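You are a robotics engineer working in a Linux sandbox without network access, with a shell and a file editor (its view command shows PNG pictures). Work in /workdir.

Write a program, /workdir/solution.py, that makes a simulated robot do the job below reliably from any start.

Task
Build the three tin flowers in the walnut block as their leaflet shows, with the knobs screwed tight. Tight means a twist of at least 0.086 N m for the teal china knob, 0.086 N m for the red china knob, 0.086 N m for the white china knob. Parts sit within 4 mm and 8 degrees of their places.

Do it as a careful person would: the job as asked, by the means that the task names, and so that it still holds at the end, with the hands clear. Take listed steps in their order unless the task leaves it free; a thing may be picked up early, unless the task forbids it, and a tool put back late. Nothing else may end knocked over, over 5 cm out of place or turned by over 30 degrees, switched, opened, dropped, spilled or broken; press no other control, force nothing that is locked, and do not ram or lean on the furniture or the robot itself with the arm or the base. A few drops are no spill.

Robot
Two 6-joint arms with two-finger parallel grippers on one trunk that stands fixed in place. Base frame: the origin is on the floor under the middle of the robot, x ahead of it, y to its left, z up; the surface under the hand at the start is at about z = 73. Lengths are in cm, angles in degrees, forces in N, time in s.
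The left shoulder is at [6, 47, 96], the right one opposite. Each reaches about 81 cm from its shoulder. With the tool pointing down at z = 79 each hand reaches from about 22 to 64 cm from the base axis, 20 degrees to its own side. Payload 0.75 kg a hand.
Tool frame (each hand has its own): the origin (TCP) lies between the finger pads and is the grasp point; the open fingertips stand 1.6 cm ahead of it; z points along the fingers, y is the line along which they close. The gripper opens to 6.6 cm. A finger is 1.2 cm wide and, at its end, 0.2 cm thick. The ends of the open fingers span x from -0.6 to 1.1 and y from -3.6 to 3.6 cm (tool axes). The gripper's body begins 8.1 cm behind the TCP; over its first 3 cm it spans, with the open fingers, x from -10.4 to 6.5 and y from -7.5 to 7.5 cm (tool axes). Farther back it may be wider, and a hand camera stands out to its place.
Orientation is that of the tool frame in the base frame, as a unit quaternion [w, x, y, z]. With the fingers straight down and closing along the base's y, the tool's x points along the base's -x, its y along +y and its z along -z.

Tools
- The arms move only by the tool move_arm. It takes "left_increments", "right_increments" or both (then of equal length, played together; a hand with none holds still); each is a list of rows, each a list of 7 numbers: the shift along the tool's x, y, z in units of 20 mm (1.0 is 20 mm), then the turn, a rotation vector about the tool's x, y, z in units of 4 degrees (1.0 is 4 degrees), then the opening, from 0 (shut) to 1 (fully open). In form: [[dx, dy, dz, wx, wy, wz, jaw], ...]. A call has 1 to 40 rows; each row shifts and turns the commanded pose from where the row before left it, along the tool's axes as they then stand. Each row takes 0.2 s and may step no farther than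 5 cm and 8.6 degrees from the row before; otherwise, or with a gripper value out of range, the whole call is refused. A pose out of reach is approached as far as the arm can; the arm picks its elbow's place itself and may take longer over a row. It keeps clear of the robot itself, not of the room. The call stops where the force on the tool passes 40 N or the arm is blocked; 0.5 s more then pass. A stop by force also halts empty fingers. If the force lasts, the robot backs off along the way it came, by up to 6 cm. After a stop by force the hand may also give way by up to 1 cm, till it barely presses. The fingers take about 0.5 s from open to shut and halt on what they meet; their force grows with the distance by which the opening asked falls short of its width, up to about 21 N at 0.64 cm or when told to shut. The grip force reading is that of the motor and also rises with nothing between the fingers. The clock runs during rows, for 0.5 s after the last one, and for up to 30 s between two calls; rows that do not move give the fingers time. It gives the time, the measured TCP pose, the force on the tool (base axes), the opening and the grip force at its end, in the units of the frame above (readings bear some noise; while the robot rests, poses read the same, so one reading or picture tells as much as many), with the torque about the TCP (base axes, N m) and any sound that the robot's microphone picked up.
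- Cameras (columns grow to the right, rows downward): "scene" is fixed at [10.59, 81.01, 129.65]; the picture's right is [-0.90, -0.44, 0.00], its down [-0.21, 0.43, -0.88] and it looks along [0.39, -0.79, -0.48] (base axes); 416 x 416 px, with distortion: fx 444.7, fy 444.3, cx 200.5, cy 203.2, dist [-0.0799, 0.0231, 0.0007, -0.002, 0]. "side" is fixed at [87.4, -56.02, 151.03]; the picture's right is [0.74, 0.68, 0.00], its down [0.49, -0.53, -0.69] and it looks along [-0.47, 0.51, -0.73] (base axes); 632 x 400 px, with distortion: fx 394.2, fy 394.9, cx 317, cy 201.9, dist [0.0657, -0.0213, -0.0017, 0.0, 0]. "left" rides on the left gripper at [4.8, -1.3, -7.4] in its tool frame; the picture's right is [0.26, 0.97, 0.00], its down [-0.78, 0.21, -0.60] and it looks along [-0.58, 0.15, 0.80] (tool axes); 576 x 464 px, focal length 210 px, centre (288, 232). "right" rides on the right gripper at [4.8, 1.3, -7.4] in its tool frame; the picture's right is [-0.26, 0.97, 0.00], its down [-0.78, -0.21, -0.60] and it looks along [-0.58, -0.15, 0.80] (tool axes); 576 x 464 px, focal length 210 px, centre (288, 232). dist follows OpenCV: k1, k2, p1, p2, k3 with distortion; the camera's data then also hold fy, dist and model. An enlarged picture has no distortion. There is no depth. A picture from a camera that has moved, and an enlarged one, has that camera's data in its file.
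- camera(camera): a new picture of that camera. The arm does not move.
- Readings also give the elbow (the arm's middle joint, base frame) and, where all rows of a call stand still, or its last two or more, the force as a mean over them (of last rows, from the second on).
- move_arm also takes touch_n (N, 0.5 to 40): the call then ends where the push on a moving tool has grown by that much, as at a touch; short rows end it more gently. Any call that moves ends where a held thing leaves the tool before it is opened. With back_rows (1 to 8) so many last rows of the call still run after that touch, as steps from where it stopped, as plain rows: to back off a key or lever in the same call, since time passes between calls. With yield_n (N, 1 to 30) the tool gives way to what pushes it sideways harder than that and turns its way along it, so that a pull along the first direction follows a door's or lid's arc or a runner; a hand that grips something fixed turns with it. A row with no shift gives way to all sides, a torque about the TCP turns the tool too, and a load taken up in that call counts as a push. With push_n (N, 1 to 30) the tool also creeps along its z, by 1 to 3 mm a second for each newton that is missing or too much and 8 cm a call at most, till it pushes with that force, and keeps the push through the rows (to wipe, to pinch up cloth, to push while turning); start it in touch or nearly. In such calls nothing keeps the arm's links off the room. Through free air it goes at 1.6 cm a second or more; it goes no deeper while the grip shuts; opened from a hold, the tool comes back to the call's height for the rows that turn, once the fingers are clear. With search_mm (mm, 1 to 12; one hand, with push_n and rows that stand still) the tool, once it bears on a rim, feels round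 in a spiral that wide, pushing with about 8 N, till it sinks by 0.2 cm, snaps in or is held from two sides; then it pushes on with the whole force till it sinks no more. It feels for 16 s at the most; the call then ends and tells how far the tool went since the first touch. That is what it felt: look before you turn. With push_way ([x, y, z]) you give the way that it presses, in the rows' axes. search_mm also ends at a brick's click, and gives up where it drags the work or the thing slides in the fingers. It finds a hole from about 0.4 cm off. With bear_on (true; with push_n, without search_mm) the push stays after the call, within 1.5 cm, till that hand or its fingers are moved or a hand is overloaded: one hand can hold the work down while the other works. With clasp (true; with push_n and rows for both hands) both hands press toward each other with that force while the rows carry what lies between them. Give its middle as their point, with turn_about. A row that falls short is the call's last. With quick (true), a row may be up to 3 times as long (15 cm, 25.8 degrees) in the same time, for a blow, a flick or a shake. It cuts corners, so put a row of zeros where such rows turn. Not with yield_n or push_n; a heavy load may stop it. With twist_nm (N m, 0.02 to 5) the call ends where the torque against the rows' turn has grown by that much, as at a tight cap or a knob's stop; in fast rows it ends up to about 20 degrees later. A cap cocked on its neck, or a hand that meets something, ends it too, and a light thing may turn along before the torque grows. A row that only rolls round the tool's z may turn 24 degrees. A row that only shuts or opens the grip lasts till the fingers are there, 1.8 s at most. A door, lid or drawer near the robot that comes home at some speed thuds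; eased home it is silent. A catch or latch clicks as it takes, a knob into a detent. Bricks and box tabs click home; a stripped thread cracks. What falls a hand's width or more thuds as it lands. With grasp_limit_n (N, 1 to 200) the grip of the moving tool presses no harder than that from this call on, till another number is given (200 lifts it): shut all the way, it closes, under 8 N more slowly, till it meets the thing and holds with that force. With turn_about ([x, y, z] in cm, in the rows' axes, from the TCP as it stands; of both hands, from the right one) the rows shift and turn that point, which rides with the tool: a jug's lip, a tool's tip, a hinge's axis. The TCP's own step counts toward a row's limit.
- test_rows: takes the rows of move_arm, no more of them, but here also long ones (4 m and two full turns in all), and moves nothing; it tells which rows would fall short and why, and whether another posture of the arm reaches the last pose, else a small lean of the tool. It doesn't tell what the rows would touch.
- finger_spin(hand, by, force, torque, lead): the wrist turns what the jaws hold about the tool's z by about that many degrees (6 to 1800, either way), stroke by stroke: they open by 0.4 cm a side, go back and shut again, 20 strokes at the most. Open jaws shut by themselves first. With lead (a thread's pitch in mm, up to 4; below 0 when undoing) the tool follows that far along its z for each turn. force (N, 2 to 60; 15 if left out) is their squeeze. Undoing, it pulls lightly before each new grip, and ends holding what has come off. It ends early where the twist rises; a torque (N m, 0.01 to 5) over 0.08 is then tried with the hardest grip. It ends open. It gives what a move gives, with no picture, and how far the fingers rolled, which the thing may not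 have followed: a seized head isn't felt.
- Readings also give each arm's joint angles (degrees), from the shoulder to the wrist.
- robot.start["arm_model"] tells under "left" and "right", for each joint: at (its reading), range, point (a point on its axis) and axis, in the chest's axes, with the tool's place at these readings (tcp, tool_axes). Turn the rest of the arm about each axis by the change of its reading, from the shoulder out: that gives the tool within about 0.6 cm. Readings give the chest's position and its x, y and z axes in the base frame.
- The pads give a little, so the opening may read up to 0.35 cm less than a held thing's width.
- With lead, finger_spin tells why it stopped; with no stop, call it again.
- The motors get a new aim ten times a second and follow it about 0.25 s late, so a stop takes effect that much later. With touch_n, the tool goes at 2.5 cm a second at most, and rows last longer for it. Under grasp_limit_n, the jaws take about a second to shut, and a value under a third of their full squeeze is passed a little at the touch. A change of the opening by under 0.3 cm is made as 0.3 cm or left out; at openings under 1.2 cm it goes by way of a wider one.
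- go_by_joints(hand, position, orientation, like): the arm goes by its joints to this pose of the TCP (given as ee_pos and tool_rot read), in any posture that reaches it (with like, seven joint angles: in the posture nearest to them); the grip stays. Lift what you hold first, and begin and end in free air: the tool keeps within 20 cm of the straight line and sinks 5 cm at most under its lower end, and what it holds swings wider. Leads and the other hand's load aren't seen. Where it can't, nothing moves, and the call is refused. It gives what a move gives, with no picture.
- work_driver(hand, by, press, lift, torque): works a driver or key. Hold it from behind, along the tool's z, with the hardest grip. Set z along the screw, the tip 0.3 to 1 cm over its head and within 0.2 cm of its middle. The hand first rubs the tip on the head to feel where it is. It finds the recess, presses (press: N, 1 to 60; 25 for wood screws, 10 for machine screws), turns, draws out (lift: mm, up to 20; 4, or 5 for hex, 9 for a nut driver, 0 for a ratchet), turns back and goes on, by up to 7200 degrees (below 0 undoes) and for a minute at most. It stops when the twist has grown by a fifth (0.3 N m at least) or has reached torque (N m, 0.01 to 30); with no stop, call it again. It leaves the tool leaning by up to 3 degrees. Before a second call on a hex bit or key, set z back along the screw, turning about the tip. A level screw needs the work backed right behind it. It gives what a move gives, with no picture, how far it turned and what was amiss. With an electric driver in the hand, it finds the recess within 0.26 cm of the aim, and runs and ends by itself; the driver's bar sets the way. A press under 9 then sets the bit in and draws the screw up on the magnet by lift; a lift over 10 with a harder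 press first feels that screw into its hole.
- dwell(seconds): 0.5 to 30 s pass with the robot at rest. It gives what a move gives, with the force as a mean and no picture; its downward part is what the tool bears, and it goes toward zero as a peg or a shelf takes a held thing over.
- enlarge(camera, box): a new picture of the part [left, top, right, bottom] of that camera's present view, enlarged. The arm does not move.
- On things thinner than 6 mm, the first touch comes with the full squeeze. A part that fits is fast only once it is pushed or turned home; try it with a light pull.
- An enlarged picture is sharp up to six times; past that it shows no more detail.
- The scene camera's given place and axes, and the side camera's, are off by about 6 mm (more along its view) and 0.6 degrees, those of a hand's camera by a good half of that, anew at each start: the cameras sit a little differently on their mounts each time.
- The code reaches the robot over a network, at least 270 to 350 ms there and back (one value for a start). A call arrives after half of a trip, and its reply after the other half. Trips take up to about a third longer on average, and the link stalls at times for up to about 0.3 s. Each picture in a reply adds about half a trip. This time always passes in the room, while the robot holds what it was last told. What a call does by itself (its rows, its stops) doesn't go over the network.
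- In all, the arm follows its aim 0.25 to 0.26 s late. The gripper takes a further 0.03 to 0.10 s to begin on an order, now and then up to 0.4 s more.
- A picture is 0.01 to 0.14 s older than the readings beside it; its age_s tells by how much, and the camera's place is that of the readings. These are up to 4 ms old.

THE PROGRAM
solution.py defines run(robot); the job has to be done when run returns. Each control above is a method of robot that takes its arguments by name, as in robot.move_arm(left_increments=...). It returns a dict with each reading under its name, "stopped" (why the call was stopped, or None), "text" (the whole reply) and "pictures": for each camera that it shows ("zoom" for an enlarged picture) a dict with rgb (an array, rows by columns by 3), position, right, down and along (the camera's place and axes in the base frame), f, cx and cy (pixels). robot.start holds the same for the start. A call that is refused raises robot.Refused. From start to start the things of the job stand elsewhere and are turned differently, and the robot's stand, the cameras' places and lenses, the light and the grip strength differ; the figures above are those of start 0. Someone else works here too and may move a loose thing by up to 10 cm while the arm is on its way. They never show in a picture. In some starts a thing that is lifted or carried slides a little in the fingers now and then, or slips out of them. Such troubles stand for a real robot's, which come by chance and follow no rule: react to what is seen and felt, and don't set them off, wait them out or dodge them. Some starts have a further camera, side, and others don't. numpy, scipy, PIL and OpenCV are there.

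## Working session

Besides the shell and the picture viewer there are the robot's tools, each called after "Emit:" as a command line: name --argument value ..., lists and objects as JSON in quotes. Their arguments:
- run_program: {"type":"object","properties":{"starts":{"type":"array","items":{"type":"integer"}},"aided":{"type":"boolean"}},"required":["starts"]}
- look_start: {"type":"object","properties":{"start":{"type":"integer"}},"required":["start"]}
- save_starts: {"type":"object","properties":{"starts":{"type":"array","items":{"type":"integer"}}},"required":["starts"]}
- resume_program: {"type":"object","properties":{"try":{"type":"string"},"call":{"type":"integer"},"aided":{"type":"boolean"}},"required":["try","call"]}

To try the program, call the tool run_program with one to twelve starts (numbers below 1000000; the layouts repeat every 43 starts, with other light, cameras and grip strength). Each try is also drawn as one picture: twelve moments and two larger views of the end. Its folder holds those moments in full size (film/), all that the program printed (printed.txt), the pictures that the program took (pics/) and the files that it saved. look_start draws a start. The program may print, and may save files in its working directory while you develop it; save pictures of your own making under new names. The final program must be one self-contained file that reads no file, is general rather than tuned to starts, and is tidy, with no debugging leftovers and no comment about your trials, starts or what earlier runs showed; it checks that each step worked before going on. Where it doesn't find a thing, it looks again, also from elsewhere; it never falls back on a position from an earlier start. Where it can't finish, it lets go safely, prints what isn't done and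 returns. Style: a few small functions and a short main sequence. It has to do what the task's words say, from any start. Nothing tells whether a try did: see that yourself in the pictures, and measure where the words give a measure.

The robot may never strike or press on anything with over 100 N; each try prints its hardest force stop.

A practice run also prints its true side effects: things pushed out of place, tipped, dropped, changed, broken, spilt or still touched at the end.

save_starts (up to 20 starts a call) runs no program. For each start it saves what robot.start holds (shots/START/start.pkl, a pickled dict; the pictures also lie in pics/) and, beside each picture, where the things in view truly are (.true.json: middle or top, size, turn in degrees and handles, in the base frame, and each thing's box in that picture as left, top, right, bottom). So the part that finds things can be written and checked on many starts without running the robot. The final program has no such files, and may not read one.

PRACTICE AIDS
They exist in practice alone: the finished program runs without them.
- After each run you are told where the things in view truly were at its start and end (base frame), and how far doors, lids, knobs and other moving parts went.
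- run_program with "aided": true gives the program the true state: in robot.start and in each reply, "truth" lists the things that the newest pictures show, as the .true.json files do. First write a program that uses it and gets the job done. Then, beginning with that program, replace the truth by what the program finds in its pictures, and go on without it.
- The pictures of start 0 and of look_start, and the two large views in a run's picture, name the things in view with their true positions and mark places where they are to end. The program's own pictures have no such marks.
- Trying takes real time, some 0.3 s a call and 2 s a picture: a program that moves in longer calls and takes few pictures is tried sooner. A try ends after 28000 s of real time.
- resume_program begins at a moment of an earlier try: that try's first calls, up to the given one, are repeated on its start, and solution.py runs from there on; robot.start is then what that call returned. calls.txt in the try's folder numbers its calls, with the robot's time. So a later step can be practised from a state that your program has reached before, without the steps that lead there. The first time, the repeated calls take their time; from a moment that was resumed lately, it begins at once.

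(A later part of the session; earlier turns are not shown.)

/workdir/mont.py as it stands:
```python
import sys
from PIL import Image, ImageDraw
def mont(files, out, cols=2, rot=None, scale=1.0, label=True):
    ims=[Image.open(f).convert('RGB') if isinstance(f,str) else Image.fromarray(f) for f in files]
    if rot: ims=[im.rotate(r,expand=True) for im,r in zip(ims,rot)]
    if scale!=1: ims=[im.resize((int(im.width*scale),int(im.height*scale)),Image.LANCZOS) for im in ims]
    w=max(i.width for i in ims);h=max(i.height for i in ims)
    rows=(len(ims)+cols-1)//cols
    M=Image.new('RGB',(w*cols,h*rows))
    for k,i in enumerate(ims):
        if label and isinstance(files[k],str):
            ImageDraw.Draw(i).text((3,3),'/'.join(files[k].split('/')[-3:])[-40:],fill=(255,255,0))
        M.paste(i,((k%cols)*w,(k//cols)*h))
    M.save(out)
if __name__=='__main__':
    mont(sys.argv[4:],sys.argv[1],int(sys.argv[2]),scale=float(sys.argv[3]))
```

Emit:
run_program --starts '[3]'

```text
start 3: the program ran to its end; ended at 14 s after 9 calls; force stops 0; side effects: none; picture: runs/004_start3/film.png
truly, at the start (base frame, cm): walnut block middle [47.5, 0.0, 76.1], turned -90.0 degrees; middle stem middle [56.0, 31.0, 79.7], turned -90.0 degrees; leaf sleeve middle [43.0, 20.5, 75.3], turned 106.0 degrees; short green spindle middle [57.9, 36.3, 75.8], turned 104.0 degrees; copper tart tin middle [57.2, -20.4, 74.8], turned -151.0 degrees; dark pinion middle [35.9, -3.1, 74.8], turned -168.0 degrees; tall stem middle [56.0, 24.5, 81.3], turned -90.0 degrees; leaf sleeve middle [40.4, 33.7, 75.3], turned 157.0 degrees; long green spindle middle [33.3, 35.4, 77.4], turned -15.0 degrees; silver tart tin middle [56.7, -34.9, 74.8], turned -32.0 degrees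; dark pinion middle [59.4, -11.1, 74.8], turned 89.0 degrees; short stem middle [56.0, 18.0, 78.1], turned -90.0 degrees; leaf sleeve middle [32.5, 11.6, 75.3], turned 33.0 degrees; brass tart tin middle [46.5, -36.5, 74.8], turned -95.0 degrees; dark pinion middle [38.5, -36.1, 74.8], turned 104.0 degrees; teal china knob middle [28.9, -10.9, 75.3], turned 10.0 degrees
truly, at the end (base frame, cm): walnut block middle [47.5, 0.0, 76.1], turned -90.0 degrees; middle stem middle [56.0, 31.0, 79.7], turned -90.0 degrees; leaf sleeve middle [43.0, 20.5, 75.3], turned 106.0 degrees; short green spindle middle [57.9, 36.3, 75.8], turned 104.0 degrees; copper tart tin middle [57.2, -20.4, 74.8], turned -151.0 degrees; dark pinion middle [35.9, -3.1, 74.8], turned -168.0 degrees; tall stem middle [56.0, 24.5, 81.3], turned -90.0 degrees; leaf sleeve middle [40.4, 33.7, 75.3], turned 157.0 degrees; long green spindle middle [33.3, 35.4, 77.4], turned -15.0 degrees; silver tart tin middle [56.7, -34.9, 74.8], turned -32.0 degrees; dark pinion middle [59.4, -11.1, 74.8], turned 89.0 degrees; short stem middle [56.0, 18.0, 78.1], turned -90.0 degrees; leaf sleeve middle [32.5, 11.6, 75.3], turned 33.0 degrees; brass tart tin middle [46.5, -36.5, 74.8], turned -95.0 degrees; dark pinion middle [38.5, -36.1, 74.8], turned 104.0 degrees; teal china knob middle [28.9, -10.9, 75.3], turned 10.0 degrees
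t_tool_rot', 'left_force', 'left_torque', 'left_grip_width', 'left_finger_force', 'left_joint angles', 'left_elbow', 'right_ee_pos', 'right_tool_rot', 'right_force', 'right_torque', 'right_grip_width', 'right_finger_force', 'right_joint angles', 'right_elbow', 'chest position', 'chest axes', 'pictures']
t: 8.1
left_ee_pos: [39.95, 24.77, 98.48]
left_tool_rot: [-0.019, 0.0, 1.0, 0.011]
left_force: [16.5, -12.3, 1.9]
left_torque: [0.18, 0.38, 0.07]
left_grip_width: 6.6
left_finger_force: 0.0
left_joint angles: [33.2, 11.9, 0.0, 89.0, 0.1, 81.6, 33.0]
left_elbow: [16.1, 40.4, 124.12]
right_ee_pos: [27.33, -9.72, 105.65]
right_tool_rot: [-0.003, 0.0, 1.0, -0.004]
right_force: [-2.4, -2.6, -1.8]
right_torque: [0.05, -0.12, -0.01]
right_grip_width: 3.28
right_finger_force: 0.1
right_joint angles: [60.2, 14.5, 0.0, 71.5, 0.1, 94.7, 60.1]
right_elbow: [12.6, -35.49, 123.6]
chest position: [-0.01, -0.01, 96.0]
chest axes: [[1.0, 0.0, 0.0], [0.0, 1.0, 0.0], [0.0, 0.0, 1.0]]
== test_rows 0.20 s {} 0.20 s ['stopped', 'text', 'left hand would fall short', 'pictures']
left hand would fall short: row 1 (row 1: the arm is stretched; short by 22.9 cm and 0.0 degrees; no clear posture reaches the last pose from here)
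== finger_spin 2.27 s {} 2.27 s ['stopped', 'text', 't', 'left_ee_pos', 'left_tool_rot', 'left_force', 'left_mean force', 'left_torque', 'left_grip_width', 'left_finger_force', 'left_joint angles', 'left_elbow', 'right_ee_pos', 'right_tool_rot', 'right_force', 'right_mean force', 'right_torque', 'right_grip_width', 'right_finger_force', 'right_joint angles', 'right_elbow', 'chest position', 'chest axes', 'fingers rolled', 'strokes', 'pictures']
t: 13.8
left_ee_pos: [39.99, 24.92, 98.53]
left_tool_rot: [-0.017, 0.001, 1.0, 0.009]
left_force: [8.0, -5.9, -1.1]
left_mean force: [8.64, -6.37, -1.13]
left_torque: [0.03, -0.15, -0.03]
left_grip_width: 0.0
left_finger_force: 0.0
left_joint angles: [32.9, 11.6, 0.0, 89.5, 0.2, 81.2, 32.7]
left_elbow: [15.89, 40.57, 124.2]
right_ee_pos: [27.34, -9.72, 105.66]
right_tool_rot: [-0.003, 0.0, 1.0, -0.004]
right_force: [-0.5, -2.3, -1.2]
right_mean force: [-1.33, -1.91, -1.06]
right_torque: [0.01, -0.11, 0.01]
right_grip_width: 3.28
right_finger_force: 0.0
right_joint angles: [60.2, 14.5, 0.0, 71.5, 0.1, 94.7, 60.1]
right_elbow: [12.6, -35.49, 123.6]
chest position: [-0.01, -0.01, 96.0]
chest axes: [[1.0, 0.0, 0.0], [0.0, 1.0, 0.0], [0.0, 0.0, 1.0]]
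fingers rolled: 0.0
strokes: 0
stopped: the jaws are shut, and hold nothing
```

```bash
cd /workdir; grep -v -e "^right_" -e "^chest" runs/004_start3/printed.txt | cut -c1-330 | head -90; cat runs/004_start3/calls.txt; ls runs/004_start3/pics
```

```text
2 /workdir/runs/004_start3 ['Refused', 'start']
== move_arm 0.61 s {} 0.61 s ['stopped', 'text', 't', 'left_ee_pos', 'left_tool_rot', 'left_force', 'left_torque', 'left_grip_width', 'left_finger_force', 'left_joint angles', 'left_elbow', 'right_ee_pos', 'right_tool_rot', 'right_force', 'right_torque', 'right_grip_width', 'right_finger_force', 'right_joint angles', 'right_elbo
t: 1.3
left_ee_pos: [32.29, 14.56, 106.55]
left_tool_rot: [-0.004, 0.0, 1.0, 0.004]
left_force: [-9.7, 11.5, -9.2]
left_torque: [-0.23, -0.33, 0.01]
left_grip_width: 6.6
left_finger_force: 0.0
left_joint angles: [51.0, 12.0, 0.0, 73.4, 0.1, 95.3, 50.9]
left_elbow: [13.62, 37.59, 124.1]
left joints allow a turn about the tool's z of: [220.0, -120.0]
== move_arm 0.60 s {} 0.60 s ['stopped', 'text', 't', 'left_ee_pos', 'left_tool_rot', 'left_force', 'left_torque', 'left_grip_width', 'left_finger_force', 'left_joint angles', 'left_elbow', 'right_ee_pos', 'right_tool_rot', 'right_force', 'right_torque', 'right_grip_width', 'right_finger_force', 'right_joint angles', 'right_elbo
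t: 2.8
left_ee_pos: [32.39, 14.42, 103.93]
left_tool_rot: [-0.003, 0.0, 1.0, 0.003]
left_force: [4.6, -7.0, 7.3]
left_torque: [0.37, 0.16, 0.01]
left_grip_width: 6.6
left_finger_force: 0.0
left_joint angles: [51.0, 12.0, 0.0, 78.3, 0.1, 90.1, 50.9]
left_elbow: [13.62, 37.59, 124.1]
left joints allow a turn about the tool's z of: [220.0, -120.0]
== move_arm 0.65 s {} 0.65 s ['stopped', 'text', 't', 'left_ee_pos', 'left_tool_rot', 'left_force', 'left_mean force', 'left_torque', 'left_grip_width', 'left_finger_force', 'left_joint angles', 'left_elbow', 'right_ee_pos', 'right_tool_rot', 'right_force', 'right_mean force', 'right_torque', 'right_grip_width', 'right_finger_fo
t: 4.4
left_ee_pos: [32.39, 14.43, 103.81]
left_tool_rot: [-0.003, 0.0, 1.0, 0.003]
left_force: [3.8, -5.8, 6.2]
left_mean force: [4.21, -5.7, 6.49]
left_torque: [0.35, 0.2, 0.05]
left_grip_width: 6.6
left_finger_force: 0.0
left_joint angles: [51.0, 12.0, 0.0, 78.5, 0.1, 90.0, 50.9]
left_elbow: [13.62, 37.59, 124.1]
right joints allow a turn about the tool's z of: [110.0, -230.0]
== dwell 0.53 s {} 0.53 s ['stopped', 'text', 't', 'left_ee_pos', 'left_tool_rot', 'left_force', 'left_mean force', 'left_torque', 'left_grip_width', 'left_finger_force', 'left_joint angles', 'left_elbow', 'right_ee_pos', 'right_tool_rot', 'right_force', 'right_mean force', 'right_torque', 'right_grip_width', 'right_finger_force
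t: 5.7
left_ee_pos: [32.39, 14.44, 103.78]
left_tool_rot: [-0.003, 0.0, 1.0, 0.004]
left_force: [3.2, -4.6, 4.5]
left_mean force: [3.39, -4.81, 5.66]
left_torque: [0.34, 0.15, 0.0]
left_grip_width: 6.6
left_finger_force: 0.0
left_joint angles: [51.0, 12.1, 0.0, 78.5, 0.1, 90.0, 50.9]
left_elbow: [13.62, 37.59, 124.1]
== camera 0.58 s {'left': (464, 576, 3)} 0.58 s ['stopped', 'text', 'taken', 'pictures']
taken
== enlarge 0.44 s {'zoom': (464, 576, 3)} 0.44 s ['stopped', 'text', '2.88 times; it has an f, cx and cy of its own', 'pictures']
2.88 times; it has an f, cx and cy of its own
== go_by_joints 0.68 s {} 0.68 s ['stopped', 'text', 't', 'left_ee_pos', 'left_tool_rot', 'left_force', 'left_torque', 'left_grip_width', 'left_finger_force', 'left_joint angles', 'left_elbow', 'right_ee_pos', 'right_tool_rot', 'right_force', 'right_torque', 'right_grip_width', 'right_finger_force', 'right_joint angles', 'right_
t: 8.1
left_ee_pos: [39.95, 24.77, 98.48]
left_tool_rot: [-0.019, 0.0, 1.0, 0.011]
left_force: [16.5, -12.3, 1.9]
left_torque: [0.18, 0.38, 0.07]
left_grip_width: 6.6
left_finger_force: 0.0
left_joint angles: [33.2, 11.9, 0.0, 89.0, 0.1, 81.6, 33.0]
left_elbow: [16.1, 40.4, 124.12]
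== test_rows 0.20 s {} 0.20 s ['stopped', 'text', 'left hand would fall short', 'pictures']
left hand would fall short: row 1 (row 1: the arm is stretched; short by 22.9 cm and 0.0 degrees; no clear posture reaches the last pose from here)
== finger_spin 2.27 s {} 2.27 s ['stopped', 'text', 't', 'left_ee_pos', 'left_tool_rot', 'left_force', 'left_mean force', 'left_torque', 'left_grip_width', 'left_finger_force', 'left_joint angles', 'left_elbow', 'right_ee_pos', 'right_tool_rot', 'right_force', 'right_mean force', 'right_torque', 'right_grip_width', 'right_finger
t: 13.8
left_ee_pos: [39.99, 24.92, 98.53]
left_tool_rot: [-0.017, 0.001, 1.0, 0.009]
left_force: [8.0, -5.9, -1.1]
left_mean force: [8.64, -6.37, -1.13]
left_torque: [0.03, -0.15, -0.03]
left_grip_width: 0.0
left_finger_force: 0.0
left_joint angles: [32.9, 11.6, 0.0, 89.5, 0.2, 81.2, 32.7]
left_elbow: [15.89, 40.57, 124.2]
fingers rolled: 0.0
strokes: 0
stopped: the jaws are shut, and hold nothing
1 1.3 s move_arm
2 2.8 s move_arm
3 4.4 s move_arm
4 5.7 s dwell
5 6.1 s camera
6 6.6 s enlarge
7 8.1 s go_by_joints
8 8.4 s test_rows
9 13.8 s finger_spin
000_left.json
000_left.png
000_right.json
000_right.png
000_scene.json
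000_scene.png
000_side.json
000_side.png
006_left.json
006_left.png
007_zoom.json
007_zoom.png
```

```bash
cd /workdir
cat > lib0.py <<'EOF'
import numpy as np, pickle, time
from scipy.spatial.transform import Rotation as Ro
np.set_printoptions(precision=2,suppress=True,linewidth=200)
def pose(p,R):
    T=np.eye(4);T[:3,:3]=R;T[:3,3]=p;return T
def qR(q): return Ro.from_quat([q[1],q[2],q[3],q[0]]).as_matrix()
def rv(v): return Ro.from_rotvec(v).as_matrix()
def logR(R): return Ro.from_matrix(R).as_rotvec()
DOWN=np.diag([-1.,1,-1])
def down(yaw=0,pitch=0,roll=0):
    return rv([0,0,np.radians(yaw)])@DOWN@rv([0,np.radians(pitch),0])@rv([np.radians(roll),0,0])
def read(r,h): return pose(r[h+'_ee_pos'],qR(r[h+'_tool_rot']))
J=[0,1,3,4,5,6]
def joints(r,h): return np.array(r[h+'_joint angles'])[J]
class Kin:
    def __init__(s,start,h):
        m=start['arm_model'][h]
        s.q0=np.array(m['at'])[J];s.pt=np.array(m['point'])[J]+[0,0,96];s.ax=np.array(m['axis'])[J]
        s.ax/=np.linalg.norm(s.ax,axis=1)[:,None]
        s.T0=pose(np.array(m['tcp'])+[0,0,96],Ro.from_matrix(np.array(m['tool_axes']).T).as_matrix())
    def chain(s,q):
        T=np.eye(4);P=[];A=[]
        for i in range(6):
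            P.append(T[:3,:3]@s.pt[i]+T[:3,3]);A.append(T[:3,:3]@s.ax[i])
            R=rv(s.ax[i]*np.radians(q[i]-s.q0[i]));T=T@pose(s.pt[i]-R@s.pt[i],R)
        return T@s.T0,np.array(P),np.array(A)
    def fk(s,q): return s.chain(q)[0]
    def ik(s,T,q):
        q=np.array(q,float)
        for _ in range(50):
            F,P,A=s.chain(q)
            e=np.r_[T[:3,3]-F[:3,3],logR(T[:3,:3]@F[:3,:3].T)*20]
            if np.abs(e).max()<1e-5: break
            Jm=np.r_[np.cross(A,F[:3,3]-P).T,A.T*20]
            d=np.degrees(np.linalg.solve(Jm.T@Jm+1e-3*np.eye(6),Jm.T@e))
            q+=d/max(1,np.abs(d).max()/20)
        return q
def rows_between(A,B,jaw,n=None,step=3.0,turn=7.0):
    d=B[:3,3]-A[:3,3];w=logR(A[:3,:3].T@B[:3,:3])
    if n is None: n=max(1,int(np.ceil(max(np.linalg.norm(d)/step,np.degrees(np.linalg.norm(w))/turn))))
    rows=[]
    for i in range(n):
        R=A[:3,:3]@rv(w*i/n)
        rows.append([*(R.T@d/n/2),*(np.degrees(w)/n/4),jaw])
    return [[float(x) for x in r] for r in rows]
class Rig:
    def __init__(s,robot):
        s.robot=robot;s.r=robot.start;s.cmd={h:read(s.r,h) for h in('left','right')};s.log=[];s.jaw={'left':1,'right':1}
    def go(s,step=3.0,hold=0,kw={},**T):
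        n=max(len(rows_between(s.cmd[h],T[h],1,step=step)) for h in T)
        rows={h+'_increments':rows_between(s.cmd[h],T[h],s.jaw[h],n)+[[0]*6+[s.jaw[h]]]*hold for h in T}
        s.r=s.robot.move_arm(**rows,**kw)
        for h in T: s.cmd[h]=T[h].copy()
        s.note()
        return s.r
    def note(s):
        s.log.append(dict(cmd={h:s.cmd[h].copy() for h in s.cmd},r={k:v for k,v in s.r.items() if k!='pictures'},pics={}))
    def dwell(s,t):
        s.r=s.robot.dwell(seconds=t);s.note()
    def snap(s,h,box=None,name=None):
        p=s.robot.camera(camera=h)['pictures'][h] if box is None else s.robot.enlarge(camera=h,box=box)['pictures']['zoom']
        s.log[-1]['pics'][name or h]=p
        return p
    def save(s,f='log.pkl'):
        pickle.dump(dict(start=dict(s.robot.start),log=s.log),open(f,'wb'))
EOF
cat > solution.py <<'EOF'
import sys; sys.path.insert(0,'/workdir')
from lib0 import *
def run(robot):
    g=Rig(robot); rng=np.random.default_rng(1)
    B={'left':pose([42,18,96],down()),'right':pose([42,-18,96],down())}
    g.go(**B)
    for i in range(4): g.dwell(1.0)
    # small steps along each axis, there and back
    for ax in range(3):
        for sg in [1]*8+[-1]*16+[1]*8:
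            T={h:g.cmd[h].copy() for h in B}
            for h in T: T[h][ax,3]+=sg*0.2
            g.go(**T)
    for i in range(40):
        T={}
        for h,sg in(('left',1),('right',-1)):
            T[h]=pose([rng.uniform(32,50),sg*rng.uniform(13,38),rng.uniform(93,103)],down(rng.uniform(-70,70),rng.uniform(-25,15),rng.uniform(-15,15)))
        r=g.go(**T,hold=2)
        if r['stopped']: print(i,r['stopped']); break
        g.snap('left');g.snap('right')
        g.dwell(0.5)
    g.save()
EOF
```

```text
(no output)
```

Emit:
run_program --starts '[3,2]'

```text
start 3: the program ran to its end; ended at 339 s after 261 calls; force stops 0; side effects: none; picture: runs/005_start3/film.png
truly, at the start (base frame, cm): walnut block middle [47.5, 0.0, 76.1], turned -90.0 degrees; middle stem middle [56.0, 31.0, 79.7], turned -90.0 degrees; leaf sleeve middle [43.0, 20.5, 75.3], turned 106.0 degrees; short green spindle middle [57.9, 36.3, 75.8], turned 104.0 degrees; copper tart tin middle [57.2, -20.4, 74.8], turned -151.0 degrees; dark pinion middle [35.9, -3.1, 74.8], turned -168.0 degrees; tall stem middle [56.0, 24.5, 81.3], turned -90.0 degrees; leaf sleeve middle [40.4, 33.7, 75.3], turned 157.0 degrees; long green spindle middle [33.3, 35.4, 77.4], turned -15.0 degrees; silver tart tin middle [56.7, -34.9, 74.8], turned -32.0 degrees; dark pinion middle [59.4, -11.1, 74.8], turned 89.0 degrees; short stem middle [56.0, 18.0, 78.1], turned -90.0 degrees; leaf sleeve middle [32.5, 11.6, 75.3], turned 33.0 degrees; brass tart tin middle [46.5, -36.5, 74.8], turned -95.0 degrees; dark pinion middle [38.5, -36.1, 74.8], turned 104.0 degrees; teal china knob middle [28.9, -10.9, 75.3], turned 10.0 degrees
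truly, at the end (base frame, cm): walnut block middle [47.5, 0.0, 76.1], turned -90.0 degrees; middle stem middle [56.0, 31.0, 79.7], turned -90.0 degrees; leaf sleeve middle [43.0, 20.5, 75.3], turned 106.0 degrees; short green spindle middle [57.9, 36.3, 75.8], turned 104.0 degrees; copper tart tin middle [57.2, -20.4, 74.8], turned -151.0 degrees; dark pinion middle [35.9, -3.1, 74.8], turned -168.0 degrees; tall stem middle [56.0, 24.5, 81.3], turned -90.0 degrees; leaf sleeve middle [40.4, 33.7, 75.3], turned 157.0 degrees; long green spindle middle [33.3, 35.4, 77.4], turned -15.0 degrees; silver tart tin middle [56.7, -34.9, 74.8], turned -32.0 degrees; dark pinion middle [59.4, -11.1, 74.8], turned 89.0 degrees; short stem middle [56.0, 18.0, 78.1], turned -90.0 degrees; leaf sleeve middle [32.5, 11.6, 75.3], turned 33.0 degrees; brass tart tin middle [46.5, -36.5, 74.8], turned -95.0 degrees; dark pinion middle [38.5, -36.1, 74.8], turned 104.0 degrees; teal china knob middle [28.9, -10.9, 75.3], turned 10.0 degrees

start 2: the program ran to its end; ended at 340 s after 261 calls; force stops 0; side effects: none; picture: runs/005_start2/film.png
truly, at the start (base frame, cm): walnut block middle [42.4, -4.9, 76.1], turned -89.0 degrees; middle stem middle [50.6, 26.2, 79.7], turned -89.0 degrees; leaf sleeve middle [37.7, 24.6, 75.3], turned 97.0 degrees; short green spindle middle [48.0, 30.3, 75.8], turned -139.0 degrees; copper tart tin middle [52.0, -33.9, 74.8], turned 1.0 degrees; dark pinion middle [52.9, -12.6, 74.8], turned -57.0 degrees; tall stem middle [50.7, 19.7, 81.3], turned -89.0 degrees; leaf sleeve middle [28.5, -2.9, 75.3], turned 22.0 degrees; long green spindle middle [50.0, 6.9, 77.4], turned 144.0 degrees; silver tart tin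 middle [26.9, -13.4, 74.8], turned 160.0 degrees; dark pinion middle [34.0, -8.8, 74.8], turned 140.0 degrees; short stem middle [50.7, 13.2, 78.1], turned -89.0 degrees; leaf sleeve middle [28.1, 30.5, 75.3], turned -106.0 degrees; brass tart tin middle [42.1, -30.6, 74.8], turned -166.0 degrees; dark pinion middle [39.9, -21.1, 74.8], turned -153.0 degrees; teal china knob middle [42.8, -38.7, 75.3], turned 85.0 degrees
truly, at the end (base frame, cm): walnut block middle [42.4, -4.9, 76.1], turned -89.0 degrees; middle stem middle [50.6, 26.2, 79.7], turned -89.0 degrees; leaf sleeve middle [37.7, 24.6, 75.3], turned 97.0 degrees; short green spindle middle [48.0, 30.3, 75.8], turned -139.0 degrees; copper tart tin middle [52.0, -33.9, 74.8], turned 1.0 degrees; dark pinion middle [52.9, -12.6, 74.8], turned -57.0 degrees; tall stem middle [50.7, 19.7, 81.3], turned -89.0 degrees; leaf sleeve middle [28.5, -2.9, 75.3], turned 22.0 degrees; long green spindle middle [50.0, 6.9, 77.4], turned 144.0 degrees; silver tart tin middle [26.9, -13.4, 74.8], turned 160.0 degrees; dark pinion middle [34.0, -8.8, 74.8], turned 140.0 degrees; short stem middle [50.7, 13.2, 78.1], turned -89.0 degrees; leaf sleeve middle [28.1, 30.5, 75.3], turned -106.0 degrees; brass tart tin middle [42.1, -30.6, 74.8], turned -166.0 degrees; dark pinion middle [39.9, -21.1, 74.8], turned -153.0 degrees; teal china knob middle [42.8, -38.7, 75.3], turned 85.0 degrees
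```

```bash
cd /workdir; ls runs; ls -la --time-style=full-iso runs/*/log.pkl runs/*/solution.py
```

```text
002_start0
004_start3
005_start2
005_start3
-rw-r--r-- 1 agent agent      954 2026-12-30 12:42:55.714515016 +0000 runs/002_start0/solution.py
-rw-r--r-- 1 agent agent      845 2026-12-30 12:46:15.670923497 +0000 runs/004_start3/solution.py
-rw-r--r-- 1 agent agent 67472088 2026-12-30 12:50:25.609930461 +0000 runs/005_start2/log.pkl
-rw-r--r-- 1 agent agent      858 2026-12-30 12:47:22.285237427 +0000 runs/005_start2/solution.py
-rw-r--r-- 1 agent agent 67472169 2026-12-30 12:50:26.309930486 +0000 runs/005_start3/log.pkl
-rw-r--r-- 1 agent agent      858 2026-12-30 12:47:23.105048778 +0000 runs/005_start3/solution.py
```

```bash
cd /workdir && cat > tmp/an1.py <<'EOF'
import sys; sys.path.insert(0,'/workdir')
from lib0 import *
D=pickle.load(open(sys.argv[1],'rb'));h=sys.argv[2]
K=Kin(D['start'],h)
for i,e in enumerate(D['log']):
    r=e['r'];q=joints(r,h);qc=K.ik(e['cmd'][h],q);F=K.fk(q);M=read(r,h)
    if i<45 or 100<i<135: print(i,'t%.1f'%r['t'],'qc',qc,'q-qc',q-qc,'pos-cmd',M[:3,3]-e['cmd'][h][:3,3],'fk-read',F[:3,3]-M[:3,3],'F',r[h+'_force'])
EOF
python3 tmp/an1.py runs/005_start3/log.pkl left
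```

```text
0 t2.1 qc [38.84 22.01 78.75  0.02 79.27 38.8 ] q-qc [ 0.26 -0.71  0.55  0.08  0.43  0.1 ] pos-cmd [-0.44  0.06  0.32] fk-read [-0.01  0.01 -0.03] F [-13.3, 10.4, -2.7]
1 t4.0 qc [38.84 22.01 78.75  0.02 79.27 38.8 ] q-qc [ 0.26 -0.71  0.45  0.08  0.13  0.1 ] pos-cmd [-0.3  -0.01  0.33] fk-read [-0.04 -0.01  0.01] F [-10.5, 7.8, -0.6]
2 t5.8 qc [38.84 22.01 78.75  0.02 79.27 38.8 ] q-qc [ 0.26 -0.71  0.45  0.08  0.03  0.1 ] pos-cmd [-0.26 -0.02  0.34] fk-read [-0.05 -0.03  0.  ] F [-9.4, 5.8, 0.0]
3 t7.7 qc [38.84 22.01 78.75  0.02 79.27 38.8 ] q-qc [ 0.16 -0.61  0.35  0.08  0.03  0.1 ] pos-cmd [-0.26 -0.02  0.35] fk-read [ 0.03  0.01 -0.04] F [-8.8, 5.7, -0.1]
4 t9.5 qc [38.84 22.01 78.75  0.02 79.27 38.8 ] q-qc [ 0.16 -0.61  0.35  0.08  0.03  0.1 ] pos-cmd [-0.24 -0.03  0.34] fk-read [ 0.01  0.02 -0.03] F [-7.2, 5.6, 0.7]
5 t10.5 qc [38.69 22.32 78.26  0.02 79.45 38.64] q-qc [ 0.21 -0.82  0.64  0.08 -0.15  0.26] pos-cmd [-0.25  0.02  0.32] fk-read [-0.06 -0.03  0.02] F [-16.1, 11.3, -4.6]
6 t11.5 qc [38.54 22.64 77.77  0.02 79.63 38.49] q-qc [ 0.16 -0.74  0.53  0.08 -0.23  0.21] pos-cmd [-0.22 -0.02  0.34] fk-read [-0.   -0.01 -0.02] F [-15.8, 12.4, -4.4]
7 t12.6 qc [38.38 22.95 77.27  0.02 79.81 38.34] q-qc [ 0.12 -0.75  0.53  0.08 -0.21  0.26] pos-cmd [-0.2   0.    0.38] fk-read [-0.    0.   -0.04] F [-16.9, 11.8, -5.0]
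8 t13.6 qc [38.23 23.27 76.77  0.02 80.   38.18] q-qc [ 0.27 -0.67  0.43  0.08 -0.2   0.32] pos-cmd [-0.21 -0.06  0.28] fk-read [-0.04 -0.06  0.05] F [-17.4, 13.1, -5.2]
9 t14.7 qc [38.08 23.59 76.26  0.02 80.18 38.03] q-qc [ 0.22 -0.69  0.54  0.08 -0.28  0.27] pos-cmd [-0.2  -0.06  0.28] fk-read [-0.04 -0.02  0.01] F [-16.1, 11.7, -5.4]
10 t15.7 qc [37.93 23.91 75.75  0.02 80.38 37.88] q-qc [ 0.17 -0.71  0.35  0.08 -0.08  0.22] pos-cmd [-0.19 -0.03  0.39] fk-read [-0.01 -0.02  0.01] F [-17.2, 12.1, -5.1]
11 t16.7 qc [37.78 24.24 75.23  0.02 80.57 37.74] q-qc [ 0.12 -0.74  0.37  0.08 -0.17  0.16] pos-cmd [-0.19 -0.02  0.4 ] fk-read [ 0.03 -0.01  0.02] F [-17.1, 12.5, -4.5]
12 t17.8 qc [37.63 24.56 74.71  0.02 80.77 37.59] q-qc [ 0.17 -0.86  0.69  0.08 -0.27  0.31] pos-cmd [-0.25 -0.02  0.35] fk-read [-0.02  0.02  0.01] F [-16.4, 12.3, -5.2]
13 t18.8 qc [37.78 24.24 75.23  0.02 80.57 37.74] q-qc [ 0.02 -0.54  0.07  0.08 -0.07  0.06] pos-cmd [-0.03 -0.02  0.36] fk-read [-0.   -0.01  0.05] F [-4.7, 2.5, 1.2]
14 t19.8 qc [37.93 23.91 75.75  0.02 80.38 37.88] q-qc [-0.13 -0.21 -0.35  0.08  0.12 -0.08] pos-cmd [ 0.15 -0.01  0.32] fk-read [-0.02  0.01  0.04] F [7.2, -4.2, 5.7]
15 t20.9 qc [38.08 23.59 76.26  0.02 80.18 38.03] q-qc [-0.28  0.11 -0.46  0.08  0.22 -0.13] pos-cmd [0.2  0.07 0.11] fk-read [0.02 0.01 0.04] F [9.3, -5.4, 5.9]
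16 t21.9 qc [38.23 23.27 76.77  0.02 80.   38.18] q-qc [-0.23  0.43 -0.67  0.08  0.4  -0.18] pos-cmd [ 0.22 -0.01 -0.02] fk-read [0.   0.04 0.01] F [10.6, -7.3, 4.8]
17 t23.0 qc [38.38 22.95 77.27  0.02 79.81 38.34] q-qc [-0.18  0.75 -0.37  0.08  0.29 -0.14] pos-cmd [ 0.17  0.09 -0.44] fk-read [-0.05 -0.03  0.02] F [13.5, -10.1, 4.0]
18 t24.1 qc [38.54 22.64 77.77  0.02 79.63 38.49] q-qc [-0.24  1.06 -0.47  0.08  0.27 -0.19] pos-cmd [ 0.16  0.05 -0.65] fk-read [0.03 0.01 0.03] F [16.4, -11.1, 3.3]
19 t25.1 qc [38.69 22.32 78.26  0.02 79.45 38.64] q-qc [-0.19  1.38 -0.56  0.08  0.35 -0.14] pos-cmd [ 0.14  0.03 -0.84] fk-read [ 0.03 -0.01  0.01] F [17.4, -12.9, 2.4]
20 t26.2 qc [38.84 22.01 78.75  0.02 79.27 38.8 ] q-qc [-0.14  1.59 -0.65  0.08  0.43 -0.1 ] pos-cmd [ 0.16 -0.02 -1.  ] fk-read [-0.    0.01  0.05] F [19.2, -13.0, 1.4]
21 t27.2 qc [39.   21.7  79.24  0.02 79.1  38.95] q-qc [-0.2   1.6  -0.34  0.08  0.2  -0.15] pos-cmd [ 0.12  0.04 -1.11] fk-read [ 0.02  0.02 -0.  ] F [19.6, -13.4, 1.6]
22 t28.3 qc [39.16 21.4  79.72  0.02 78.92 39.11] q-qc [-0.16  1.6  -0.32  0.08  0.18 -0.11] pos-cmd [ 0.14  0.02 -1.12] fk-read [-0.03  0.02 -0.  ] F [18.5, -14.0, 1.8]
23 t29.3 qc [39.32 21.09 80.19  0.02 78.75 39.27] q-qc [-0.22  1.71 -0.49  0.08  0.25 -0.07] pos-cmd [ 0.21 -0.01 -1.12] fk-read [-0.02  0.05  0.  ] F [18.3, -13.4, 1.6]
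24 t30.4 qc [39.47 20.79 80.66  0.02 78.58 39.43] q-qc [-0.17  1.61 -0.46  0.08  0.22 -0.13] pos-cmd [ 0.18  0.   -1.05] fk-read [-0.01  0.01  0.  ] F [18.6, -13.6, 1.8]
25 t31.4 qc [39.64 20.49 81.13  0.02 78.42 39.59] q-qc [-0.14  1.71 -0.53  0.08  0.18 -0.09] pos-cmd [ 0.17 -0.02 -1.07] fk-read [ 0.01 -0.02 -0.02] F [17.8, -13.5, 1.6]
26 t32.4 qc [39.8  20.19 81.6   0.02 78.25 39.75] q-qc [-0.2   1.61 -0.4   0.08  0.25 -0.15] pos-cmd [ 0.18  0.06 -1.03] fk-read [-0.03 -0.01 -0.05] F [18.6, -12.8, 1.8]
27 t33.5 qc [39.96 19.89 82.05  0.02 78.09 39.91] q-qc [-0.16  1.61 -0.45  0.08  0.21 -0.11] pos-cmd [ 0.16  0.04 -1.06] fk-read [-0.   -0.04  0.02] F [17.4, -13.7, 1.5]
28 t34.5 qc [40.12 19.59 82.51  0.02 77.93 40.08] q-qc [-0.22  1.61 -0.51  0.08  0.37 -0.08] pos-cmd [ 0.17  0.   -0.99] fk-read [-0.    0.05 -0.01] F [17.6, -13.7, 1.4]
29 t35.5 qc [39.96 19.89 82.05  0.02 78.09 39.91] q-qc [0.04 1.31 0.05 0.08 0.11 0.09] pos-cmd [-0.06  0.   -1.02] fk-read [-0.03  0.   -0.04] F [5.9, -5.8, -3.3]
30 t36.6 qc [39.8  20.19 81.6   0.02 78.25 39.75] q-qc [ 0.2   0.91  0.4   0.08 -0.05  0.25] pos-cmd [-0.24 -0.02 -0.98] fk-read [-0.01 -0.01  0.05] F [-4.4, 3.0, -7.7]
31 t37.6 qc [39.64 20.49 81.13  0.02 78.42 39.59] q-qc [ 0.26  0.61  0.47  0.08 -0.12  0.31] pos-cmd [-0.28 -0.05 -0.77] fk-read [-0.01 -0.02  0.05] F [-6.6, 5.5, -7.5]
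32 t38.7 qc [39.47 20.79 80.66  0.02 78.58 39.43] q-qc [ 0.23  0.31  0.54  0.08 -0.18  0.37] pos-cmd [-0.26 -0.07 -0.49] fk-read [-0.01  0.03 -0.03] F [-7.6, 5.6, -6.7]
33 t39.8 qc [39.32 21.09 80.19  0.02 78.75 39.27] q-qc [ 0.18  0.01  0.51  0.08 -0.25  0.33] pos-cmd [-0.23 -0.05 -0.29] fk-read [0.01 0.01 0.02] F [-10.6, 7.2, -6.0]
34 t40.8 qc [39.16 21.4  79.72  0.02 78.92 39.11] q-qc [ 0.14 -0.3   0.48  0.08 -0.22  0.19] pos-cmd [-0.19  0.02 -0.02] fk-read [-0.01 -0.04  0.01] F [-13.1, 9.4, -5.8]
35 t41.9 qc [39.   21.7  79.24  0.02 79.1  38.95] q-qc [ 0.2  -0.6   0.36  0.08 -0.2   0.35] pos-cmd [-0.2  -0.08  0.24] fk-read [ 0.01 -0.    0.06] F [-14.2, 10.6, -4.7]
36 t42.9 qc [38.84 22.01 78.75  0.02 79.27 38.8 ] q-qc [ 0.16 -0.61  0.45  0.08 -0.27  0.3 ] pos-cmd [-0.2  -0.06  0.26] fk-read [0.02 0.01 0.  ] F [-16.5, 11.1, -4.9]
37 t44.0 qc [38.65 21.76 79.14  0.02 79.13 38.6 ] q-qc [ 0.25 -0.36  0.06  0.08 -0.13  0.3 ] pos-cmd [-0.11 -0.18  0.27] fk-read [-0.02 -0.01 -0.01] F [-7.2, 6.4, -1.4]
38 t45.1 qc [38.46 21.52 79.53  0.02 78.99 38.41] q-qc [ 0.24 -0.12 -0.33  0.08  0.01  0.29] pos-cmd [ 0.01 -0.23  0.27] fk-read [-0.04 -0.03 -0.01] F [4.9, -4.5, 4.9]
39 t46.1 qc [38.26 21.27 79.91  0.02 78.85 38.21] q-qc [ 0.24  0.13 -0.61  0.08  0.15  0.29] pos-cmd [ 0.04 -0.29  0.18] fk-read [-0.   -0.02  0.03] F [6.5, -6.5, 4.8]
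40 t47.1 qc [38.06 21.03 80.29  0.02 78.72 38.02] q-qc [ 0.14  0.37 -0.49  0.08  0.28  0.18] pos-cmd [-0.01 -0.2  -0.09] fk-read [0.02 0.02 0.04] F [9.0, -8.4, 4.8]
41 t48.2 qc [37.87 20.79 80.66  0.02 78.58 37.82] q-qc [ 0.23  0.61 -0.46  0.08  0.22  0.28] pos-cmd [-0.02 -0.23 -0.27] fk-read [-0.01 -0.02  0.02] F [10.5, -10.4, 4.6]
42 t49.2 qc [37.67 20.55 81.04  0.02 78.45 37.62] q-qc [ 0.23  0.85 -0.44  0.08  0.25  0.28] pos-cmd [-0.03 -0.22 -0.46] fk-read [-0.01 -0.01  0.01] F [12.7, -11.0, 4.1]
43 t50.3 qc [37.47 20.31 81.4   0.02 78.32 37.42] q-qc [ 0.13  1.09 -0.5   0.08  0.28  0.28] pos-cmd [ 0.   -0.23 -0.57] fk-read [ 0.02  0.05 -0.04] F [14.2, -12.2, 3.4]
44 t51.4 qc [37.27 20.07 81.77  0.02 78.19 37.22] q-qc [ 0.23  1.33 -0.47  0.08  0.31  0.28] pos-cmd [-0.05 -0.21 -0.78] fk-read [ 0.   -0.02 -0.03] F [15.1, -12.6, 2.4]
101 t113.5 qc [ 23.05   6.08 105.98 -13.45  69.89  90.93] q-qc [ 0.15  1.22 -0.18  0.65 -0.09 -0.63] pos-cmd [ 0.01 -0.29 -0.73] fk-read [-0.05 -0.02 -0.  ] F [15.5, -8.0, -0.7]
102 t115.9 qc [ 23.05   6.08 105.98 -13.45  69.89  90.93] q-qc [ 0.05  1.12 -0.08  0.65 -0.09 -0.53] pos-cmd [-0.02 -0.26 -0.73] fk-read [-0.05  0.03  0.01] F [12.8, -6.5, -0.7]
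103 t119.2 qc [ 30.01  -8.51 121.51 -13.44  50.82  30.99] q-qc [-0.11  0.81 -0.11  0.24 -0.12  0.11] pos-cmd [ 0.1  -0.05 -0.42] fk-read [-0.03  0.   -0.01] F [14.4, -8.5, -0.3]
104 t121.5 qc [ 30.01  -8.51 121.51 -13.44  50.82  30.99] q-qc [-0.11  0.81 -0.01  0.24 -0.22  0.11] pos-cmd [ 0.06 -0.04 -0.43] fk-read [-0.01  0.   -0.05] F [11.8, -7.0, 0.1]
105 t124.8 qc [ 11.86  12.55  91.36  21.51  64.86 -29.04] q-qc [-0.06 -0.85  0.84  0.69 -0.36 -0.36] pos-cmd [-0.3  -0.02  0.27] fk-read [ 0.02 -0.06  0.01] F [-16.8, 2.3, -4.5]
106 t127.1 qc [ 11.86  12.55  91.36  21.51  64.86 -29.04] q-qc [-0.16 -0.85  0.74  0.69 -0.26 -0.36] pos-cmd [-0.25 -0.02  0.31] fk-read [0.   0.01 0.03] F [-13.5, 1.6, -3.7]
107 t129.6 qc [ 32.61   1.84 104.74   9.09  79.28 -30.8 ] q-qc [-0.51  1.06 -0.24  0.51 -0.28 -0.7 ] pos-cmd [ 0.31 -0.03 -0.49] fk-read [-0. -0. -0.] F [14.4, -8.3, -0.6]
108 t131.9 qc [ 32.61   1.84 104.74   9.09  79.28 -30.8 ] q-qc [-0.51  0.96 -0.14  0.51 -0.28 -0.7 ] pos-cmd [ 0.26 -0.02 -0.46] fk-read [ 0.    0.02 -0.02] F [12.8, -7.3, -0.8]
109 t136.1 qc [ 33.92 -15.48 120.61 -15.72  61.96  78.53] q-qc [-0.42  0.68 -0.11  0.82 -0.16 -0.83] pos-cmd [ 0.07 -0.09 -0.34] fk-read [ 0.    0.02 -0.02] F [10.7, -3.9, -1.6]
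110 t138.4 qc [ 33.92 -15.48 120.61 -15.72  61.96  78.53] q-qc [-0.42  0.58 -0.11  0.82 -0.16 -0.83] pos-cmd [ 0.04 -0.07 -0.33] fk-read [ 0.03 -0.    0.03] F [8.4, -4.0, -2.4]
111 t141.1 qc [44.74 26.55 65.52  6.53 96.39 75.25] q-qc [ 0.06 -0.75  0.48  0.07 -0.29 -0.05] pos-cmd [-0.09  0.04  0.39] fk-read [-0.05 -0.01 -0.03] F [-15.8, 15.5, -8.0]
112 t143.4 qc [44.74 26.55 65.52  6.53 96.39 75.25] q-qc [ 0.06 -0.65  0.28  0.07 -0.29 -0.05] pos-cmd [-0.07  0.    0.38] fk-read [-0.01 -0.02 -0.01] F [-13.2, 14.3, -5.5]
113 t147.7 qc [ 25.7   33.34  55.53   8.33 100.79 -39.84] q-qc [ 0.1  -0.54  0.27  0.17 -0.09  0.24] pos-cmd [-0.13 -0.1   0.3 ] fk-read [-0.01  0.01  0.03] F [-17.9, 8.4, -5.3]
114 t150.0 qc [ 25.7   33.34  55.53   8.33 100.79 -39.84] q-qc [ 0.1  -0.44  0.17  0.17  0.01  0.24] pos-cmd [-0.11 -0.09  0.3 ] fk-read [-0.03 -0.   -0.  ] F [-14.9, 6.7, -4.4]
115 t152.7 qc [39.99 26.19 62.76 -4.32 80.54 -6.22] q-qc [-0.29  1.51 -0.06  0.62  0.06 -0.68] pos-cmd [ 0.14 -0.01 -1.4 ] fk-read [-0.02 -0.02  0.05] F [16.9, -13.4, 3.4]
116 t155.0 qc [39.99 26.19 62.76 -4.32 80.54 -6.22] q-qc [-0.29  1.41  0.04  0.62  0.06 -0.68] pos-cmd [ 0.12 -0.02 -1.35] fk-read [-0.03  0.01  0.03] F [14.8, -10.7, 1.7]
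117 t158.6 qc [ 32.96  -0.66 108.72   0.2   74.32  64.38] q-qc [ 0.14  0.86 -0.22  0.1   0.08 -0.48] pos-cmd [ 0.   -0.15 -0.36] fk-read [ 0.01  0.   -0.03] F [13.0, -9.6, 2.1]
118 t161.0 qc [ 32.96  -0.66 108.72   0.2   74.32  64.38] q-qc [ 0.14  0.76 -0.12  0.1   0.08 -0.48] pos-cmd [-0.03 -0.12 -0.37] fk-read [-0.    0.   -0.01] F [12.4, -8.2, 1.1]
119 t165.0 qc [ 26.9   28.36  70.97  15.21  73.18 -37.39] q-qc [ 0.1  -0.56  0.43  0.19 -0.08  0.29] pos-cmd [-0.2  -0.09  0.3 ] fk-read [-0.01  0.02 -0.02] F [-20.6, 9.3, -4.9]
120 t167.3 qc [ 26.9   28.36  70.97  15.21  73.18 -37.39] q-qc [ 0.1  -0.56  0.23  0.19  0.02  0.19] pos-cmd [-0.15 -0.09  0.33] fk-read [-0.02 -0.    0.06] F [-16.4, 6.9, -4.6]
121 t170.0 qc [21.8   1.93 99.1  -4.54 72.22  4.24] q-qc [-0.1   1.07 -0.1   0.94 -0.32 -0.94] pos-cmd [ 0.14 -0.3  -0.68] fk-read [-0.03 -0.01  0.  ] F [13.9, -5.6, 0.0]
122 t172.4 qc [21.8   1.93 99.1  -4.54 72.22  4.24] q-qc [-0.1   1.07  0.    0.94 -0.32 -0.94] pos-cmd [ 0.1  -0.26 -0.68] fk-read [-0.03 -0.03 -0.05] F [13.1, -5.9, -0.6]
123 t175.4 qc [15.62 12.68 84.11  7.18 72.76 50.25] q-qc [-0.02 -0.68  0.79  0.42  0.04 -0.45] pos-cmd [-0.42 -0.04  0.1 ] fk-read [0.02 0.02 0.  ] F [-16.3, 5.4, -3.8]
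124 t177.7 qc [15.62 12.68 84.11  7.18 72.76 50.25] q-qc [-0.02 -0.68  0.69  0.42  0.04 -0.45] pos-cmd [-0.36 -0.06  0.16] fk-read [-0.    0.03  0.  ] F [-13.5, 3.5, -1.8]
125 t180.3 qc [26.51 11.49 95.3  -8.17 81.14 66.29] q-qc [-0.41  0.41 -0.2   0.77 -0.44 -0.79] pos-cmd [ 0.19 -0.13 -0.27] fk-read [0.01 0.03 0.04] F [9.8, -3.8, 0.7]
126 t182.8 qc [26.51 11.49 95.3  -8.17 81.14 66.29] q-qc [-0.31  0.41 -0.1   0.77 -0.44 -0.79] pos-cmd [ 0.14 -0.11 -0.29] fk-read [-0.01 -0.03  0.01] F [7.0, -3.3, -0.1]
127 t186.4 qc [ 44.51  -0.89 113.77 -11.98  53.66  97.03] q-qc [-0.11  0.99 -0.27  0.48  0.14 -0.23] pos-cmd [ 0.04 -0.09 -0.52] fk-read [-0.03  0.01 -0.02] F [12.2, -9.9, 0.8]
128 t188.7 qc [ 44.51  -0.89 113.77 -11.98  53.66  97.03] q-qc [-0.11  0.99 -0.27  0.48  0.14 -0.23] pos-cmd [-0.   -0.08 -0.52] fk-read [ 0.01 -0.   -0.02] F [11.4, -9.7, -0.5]
129 t192.0 qc [ 19.71  -7.72 109.27  -3.64  79.19   0.73] q-qc [-0.31  0.82  0.63  0.94 -0.39 -0.53] pos-cmd [-0.12 -0.11 -0.76] fk-read [-0.03 -0.01 -0.02] F [2.9, -2.9, -7.9]
130 t194.3 qc [ 19.71  -7.72 109.27  -3.64  79.19   0.73] q-qc [-0.41  0.72  0.53  0.94 -0.39 -0.53] pos-cmd [-0.09 -0.11 -0.68] fk-read [-0.01  0.03  0.  ] F [4.5, -2.9, -7.7]
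131 t197.9 qc [ 40.09  26.66  76.7  -23.26  86.37 101.52] q-qc [-0.19 -0.76  0.5   0.56 -0.37 -0.42] pos-cmd [-0.11  0.08  0.29] fk-read [-0.01 -0.02 -0.01] F [-13.0, 13.2, -3.2]
132 t200.3 qc [ 40.09  26.66  76.7  -23.26  86.37 101.52] q-qc [-0.19 -0.76  0.4   0.56 -0.37 -0.42] pos-cmd [-0.1  0.   0.3] fk-read [0.02 0.03 0.02] F [-9.6, 10.2, -1.7]
133 t203.5 qc [ 26.96  -0.69 116.66  -4.9   54.84  22.03] q-qc [-0.06  1.09 -0.56  0.7   0.36 -0.53] pos-cmd [ 0.05 -0.22 -0.44] fk-read [-0.    0.02  0.02] F [14.0, -8.4, -0.4]
134 t206.1 qc [ 26.96  -0.69 116.66  -4.9   54.84  22.03] q-qc [-0.06  1.09 -0.46  0.8   0.26 -0.53] pos-cmd [ 0.02 -0.19 -0.45] fk-read [-0.01 -0.03 -0.02] F [11.4, -7.4, -1.0]
```

```bash
cd /workdir && ls runs/005_start3/pics | head -20; python3 -c "
import glob
from mont import mont
f=sorted(glob.glob('runs/005_start3/pics/*.png'))[4:13]
mont(f,'tmp/a.png',3)"
```

```text
000_left.json
000_left.png
000_right.json
000_right.png
000_scene.json
000_scene.png
000_side.json
000_side.png
124_left.json
124_left.png
125_right.json
125_right.png
128_left.json
128_left.png
130_right.json
130_right.png
133_left.json
133_left.png
134_right.json
134_right.png
```

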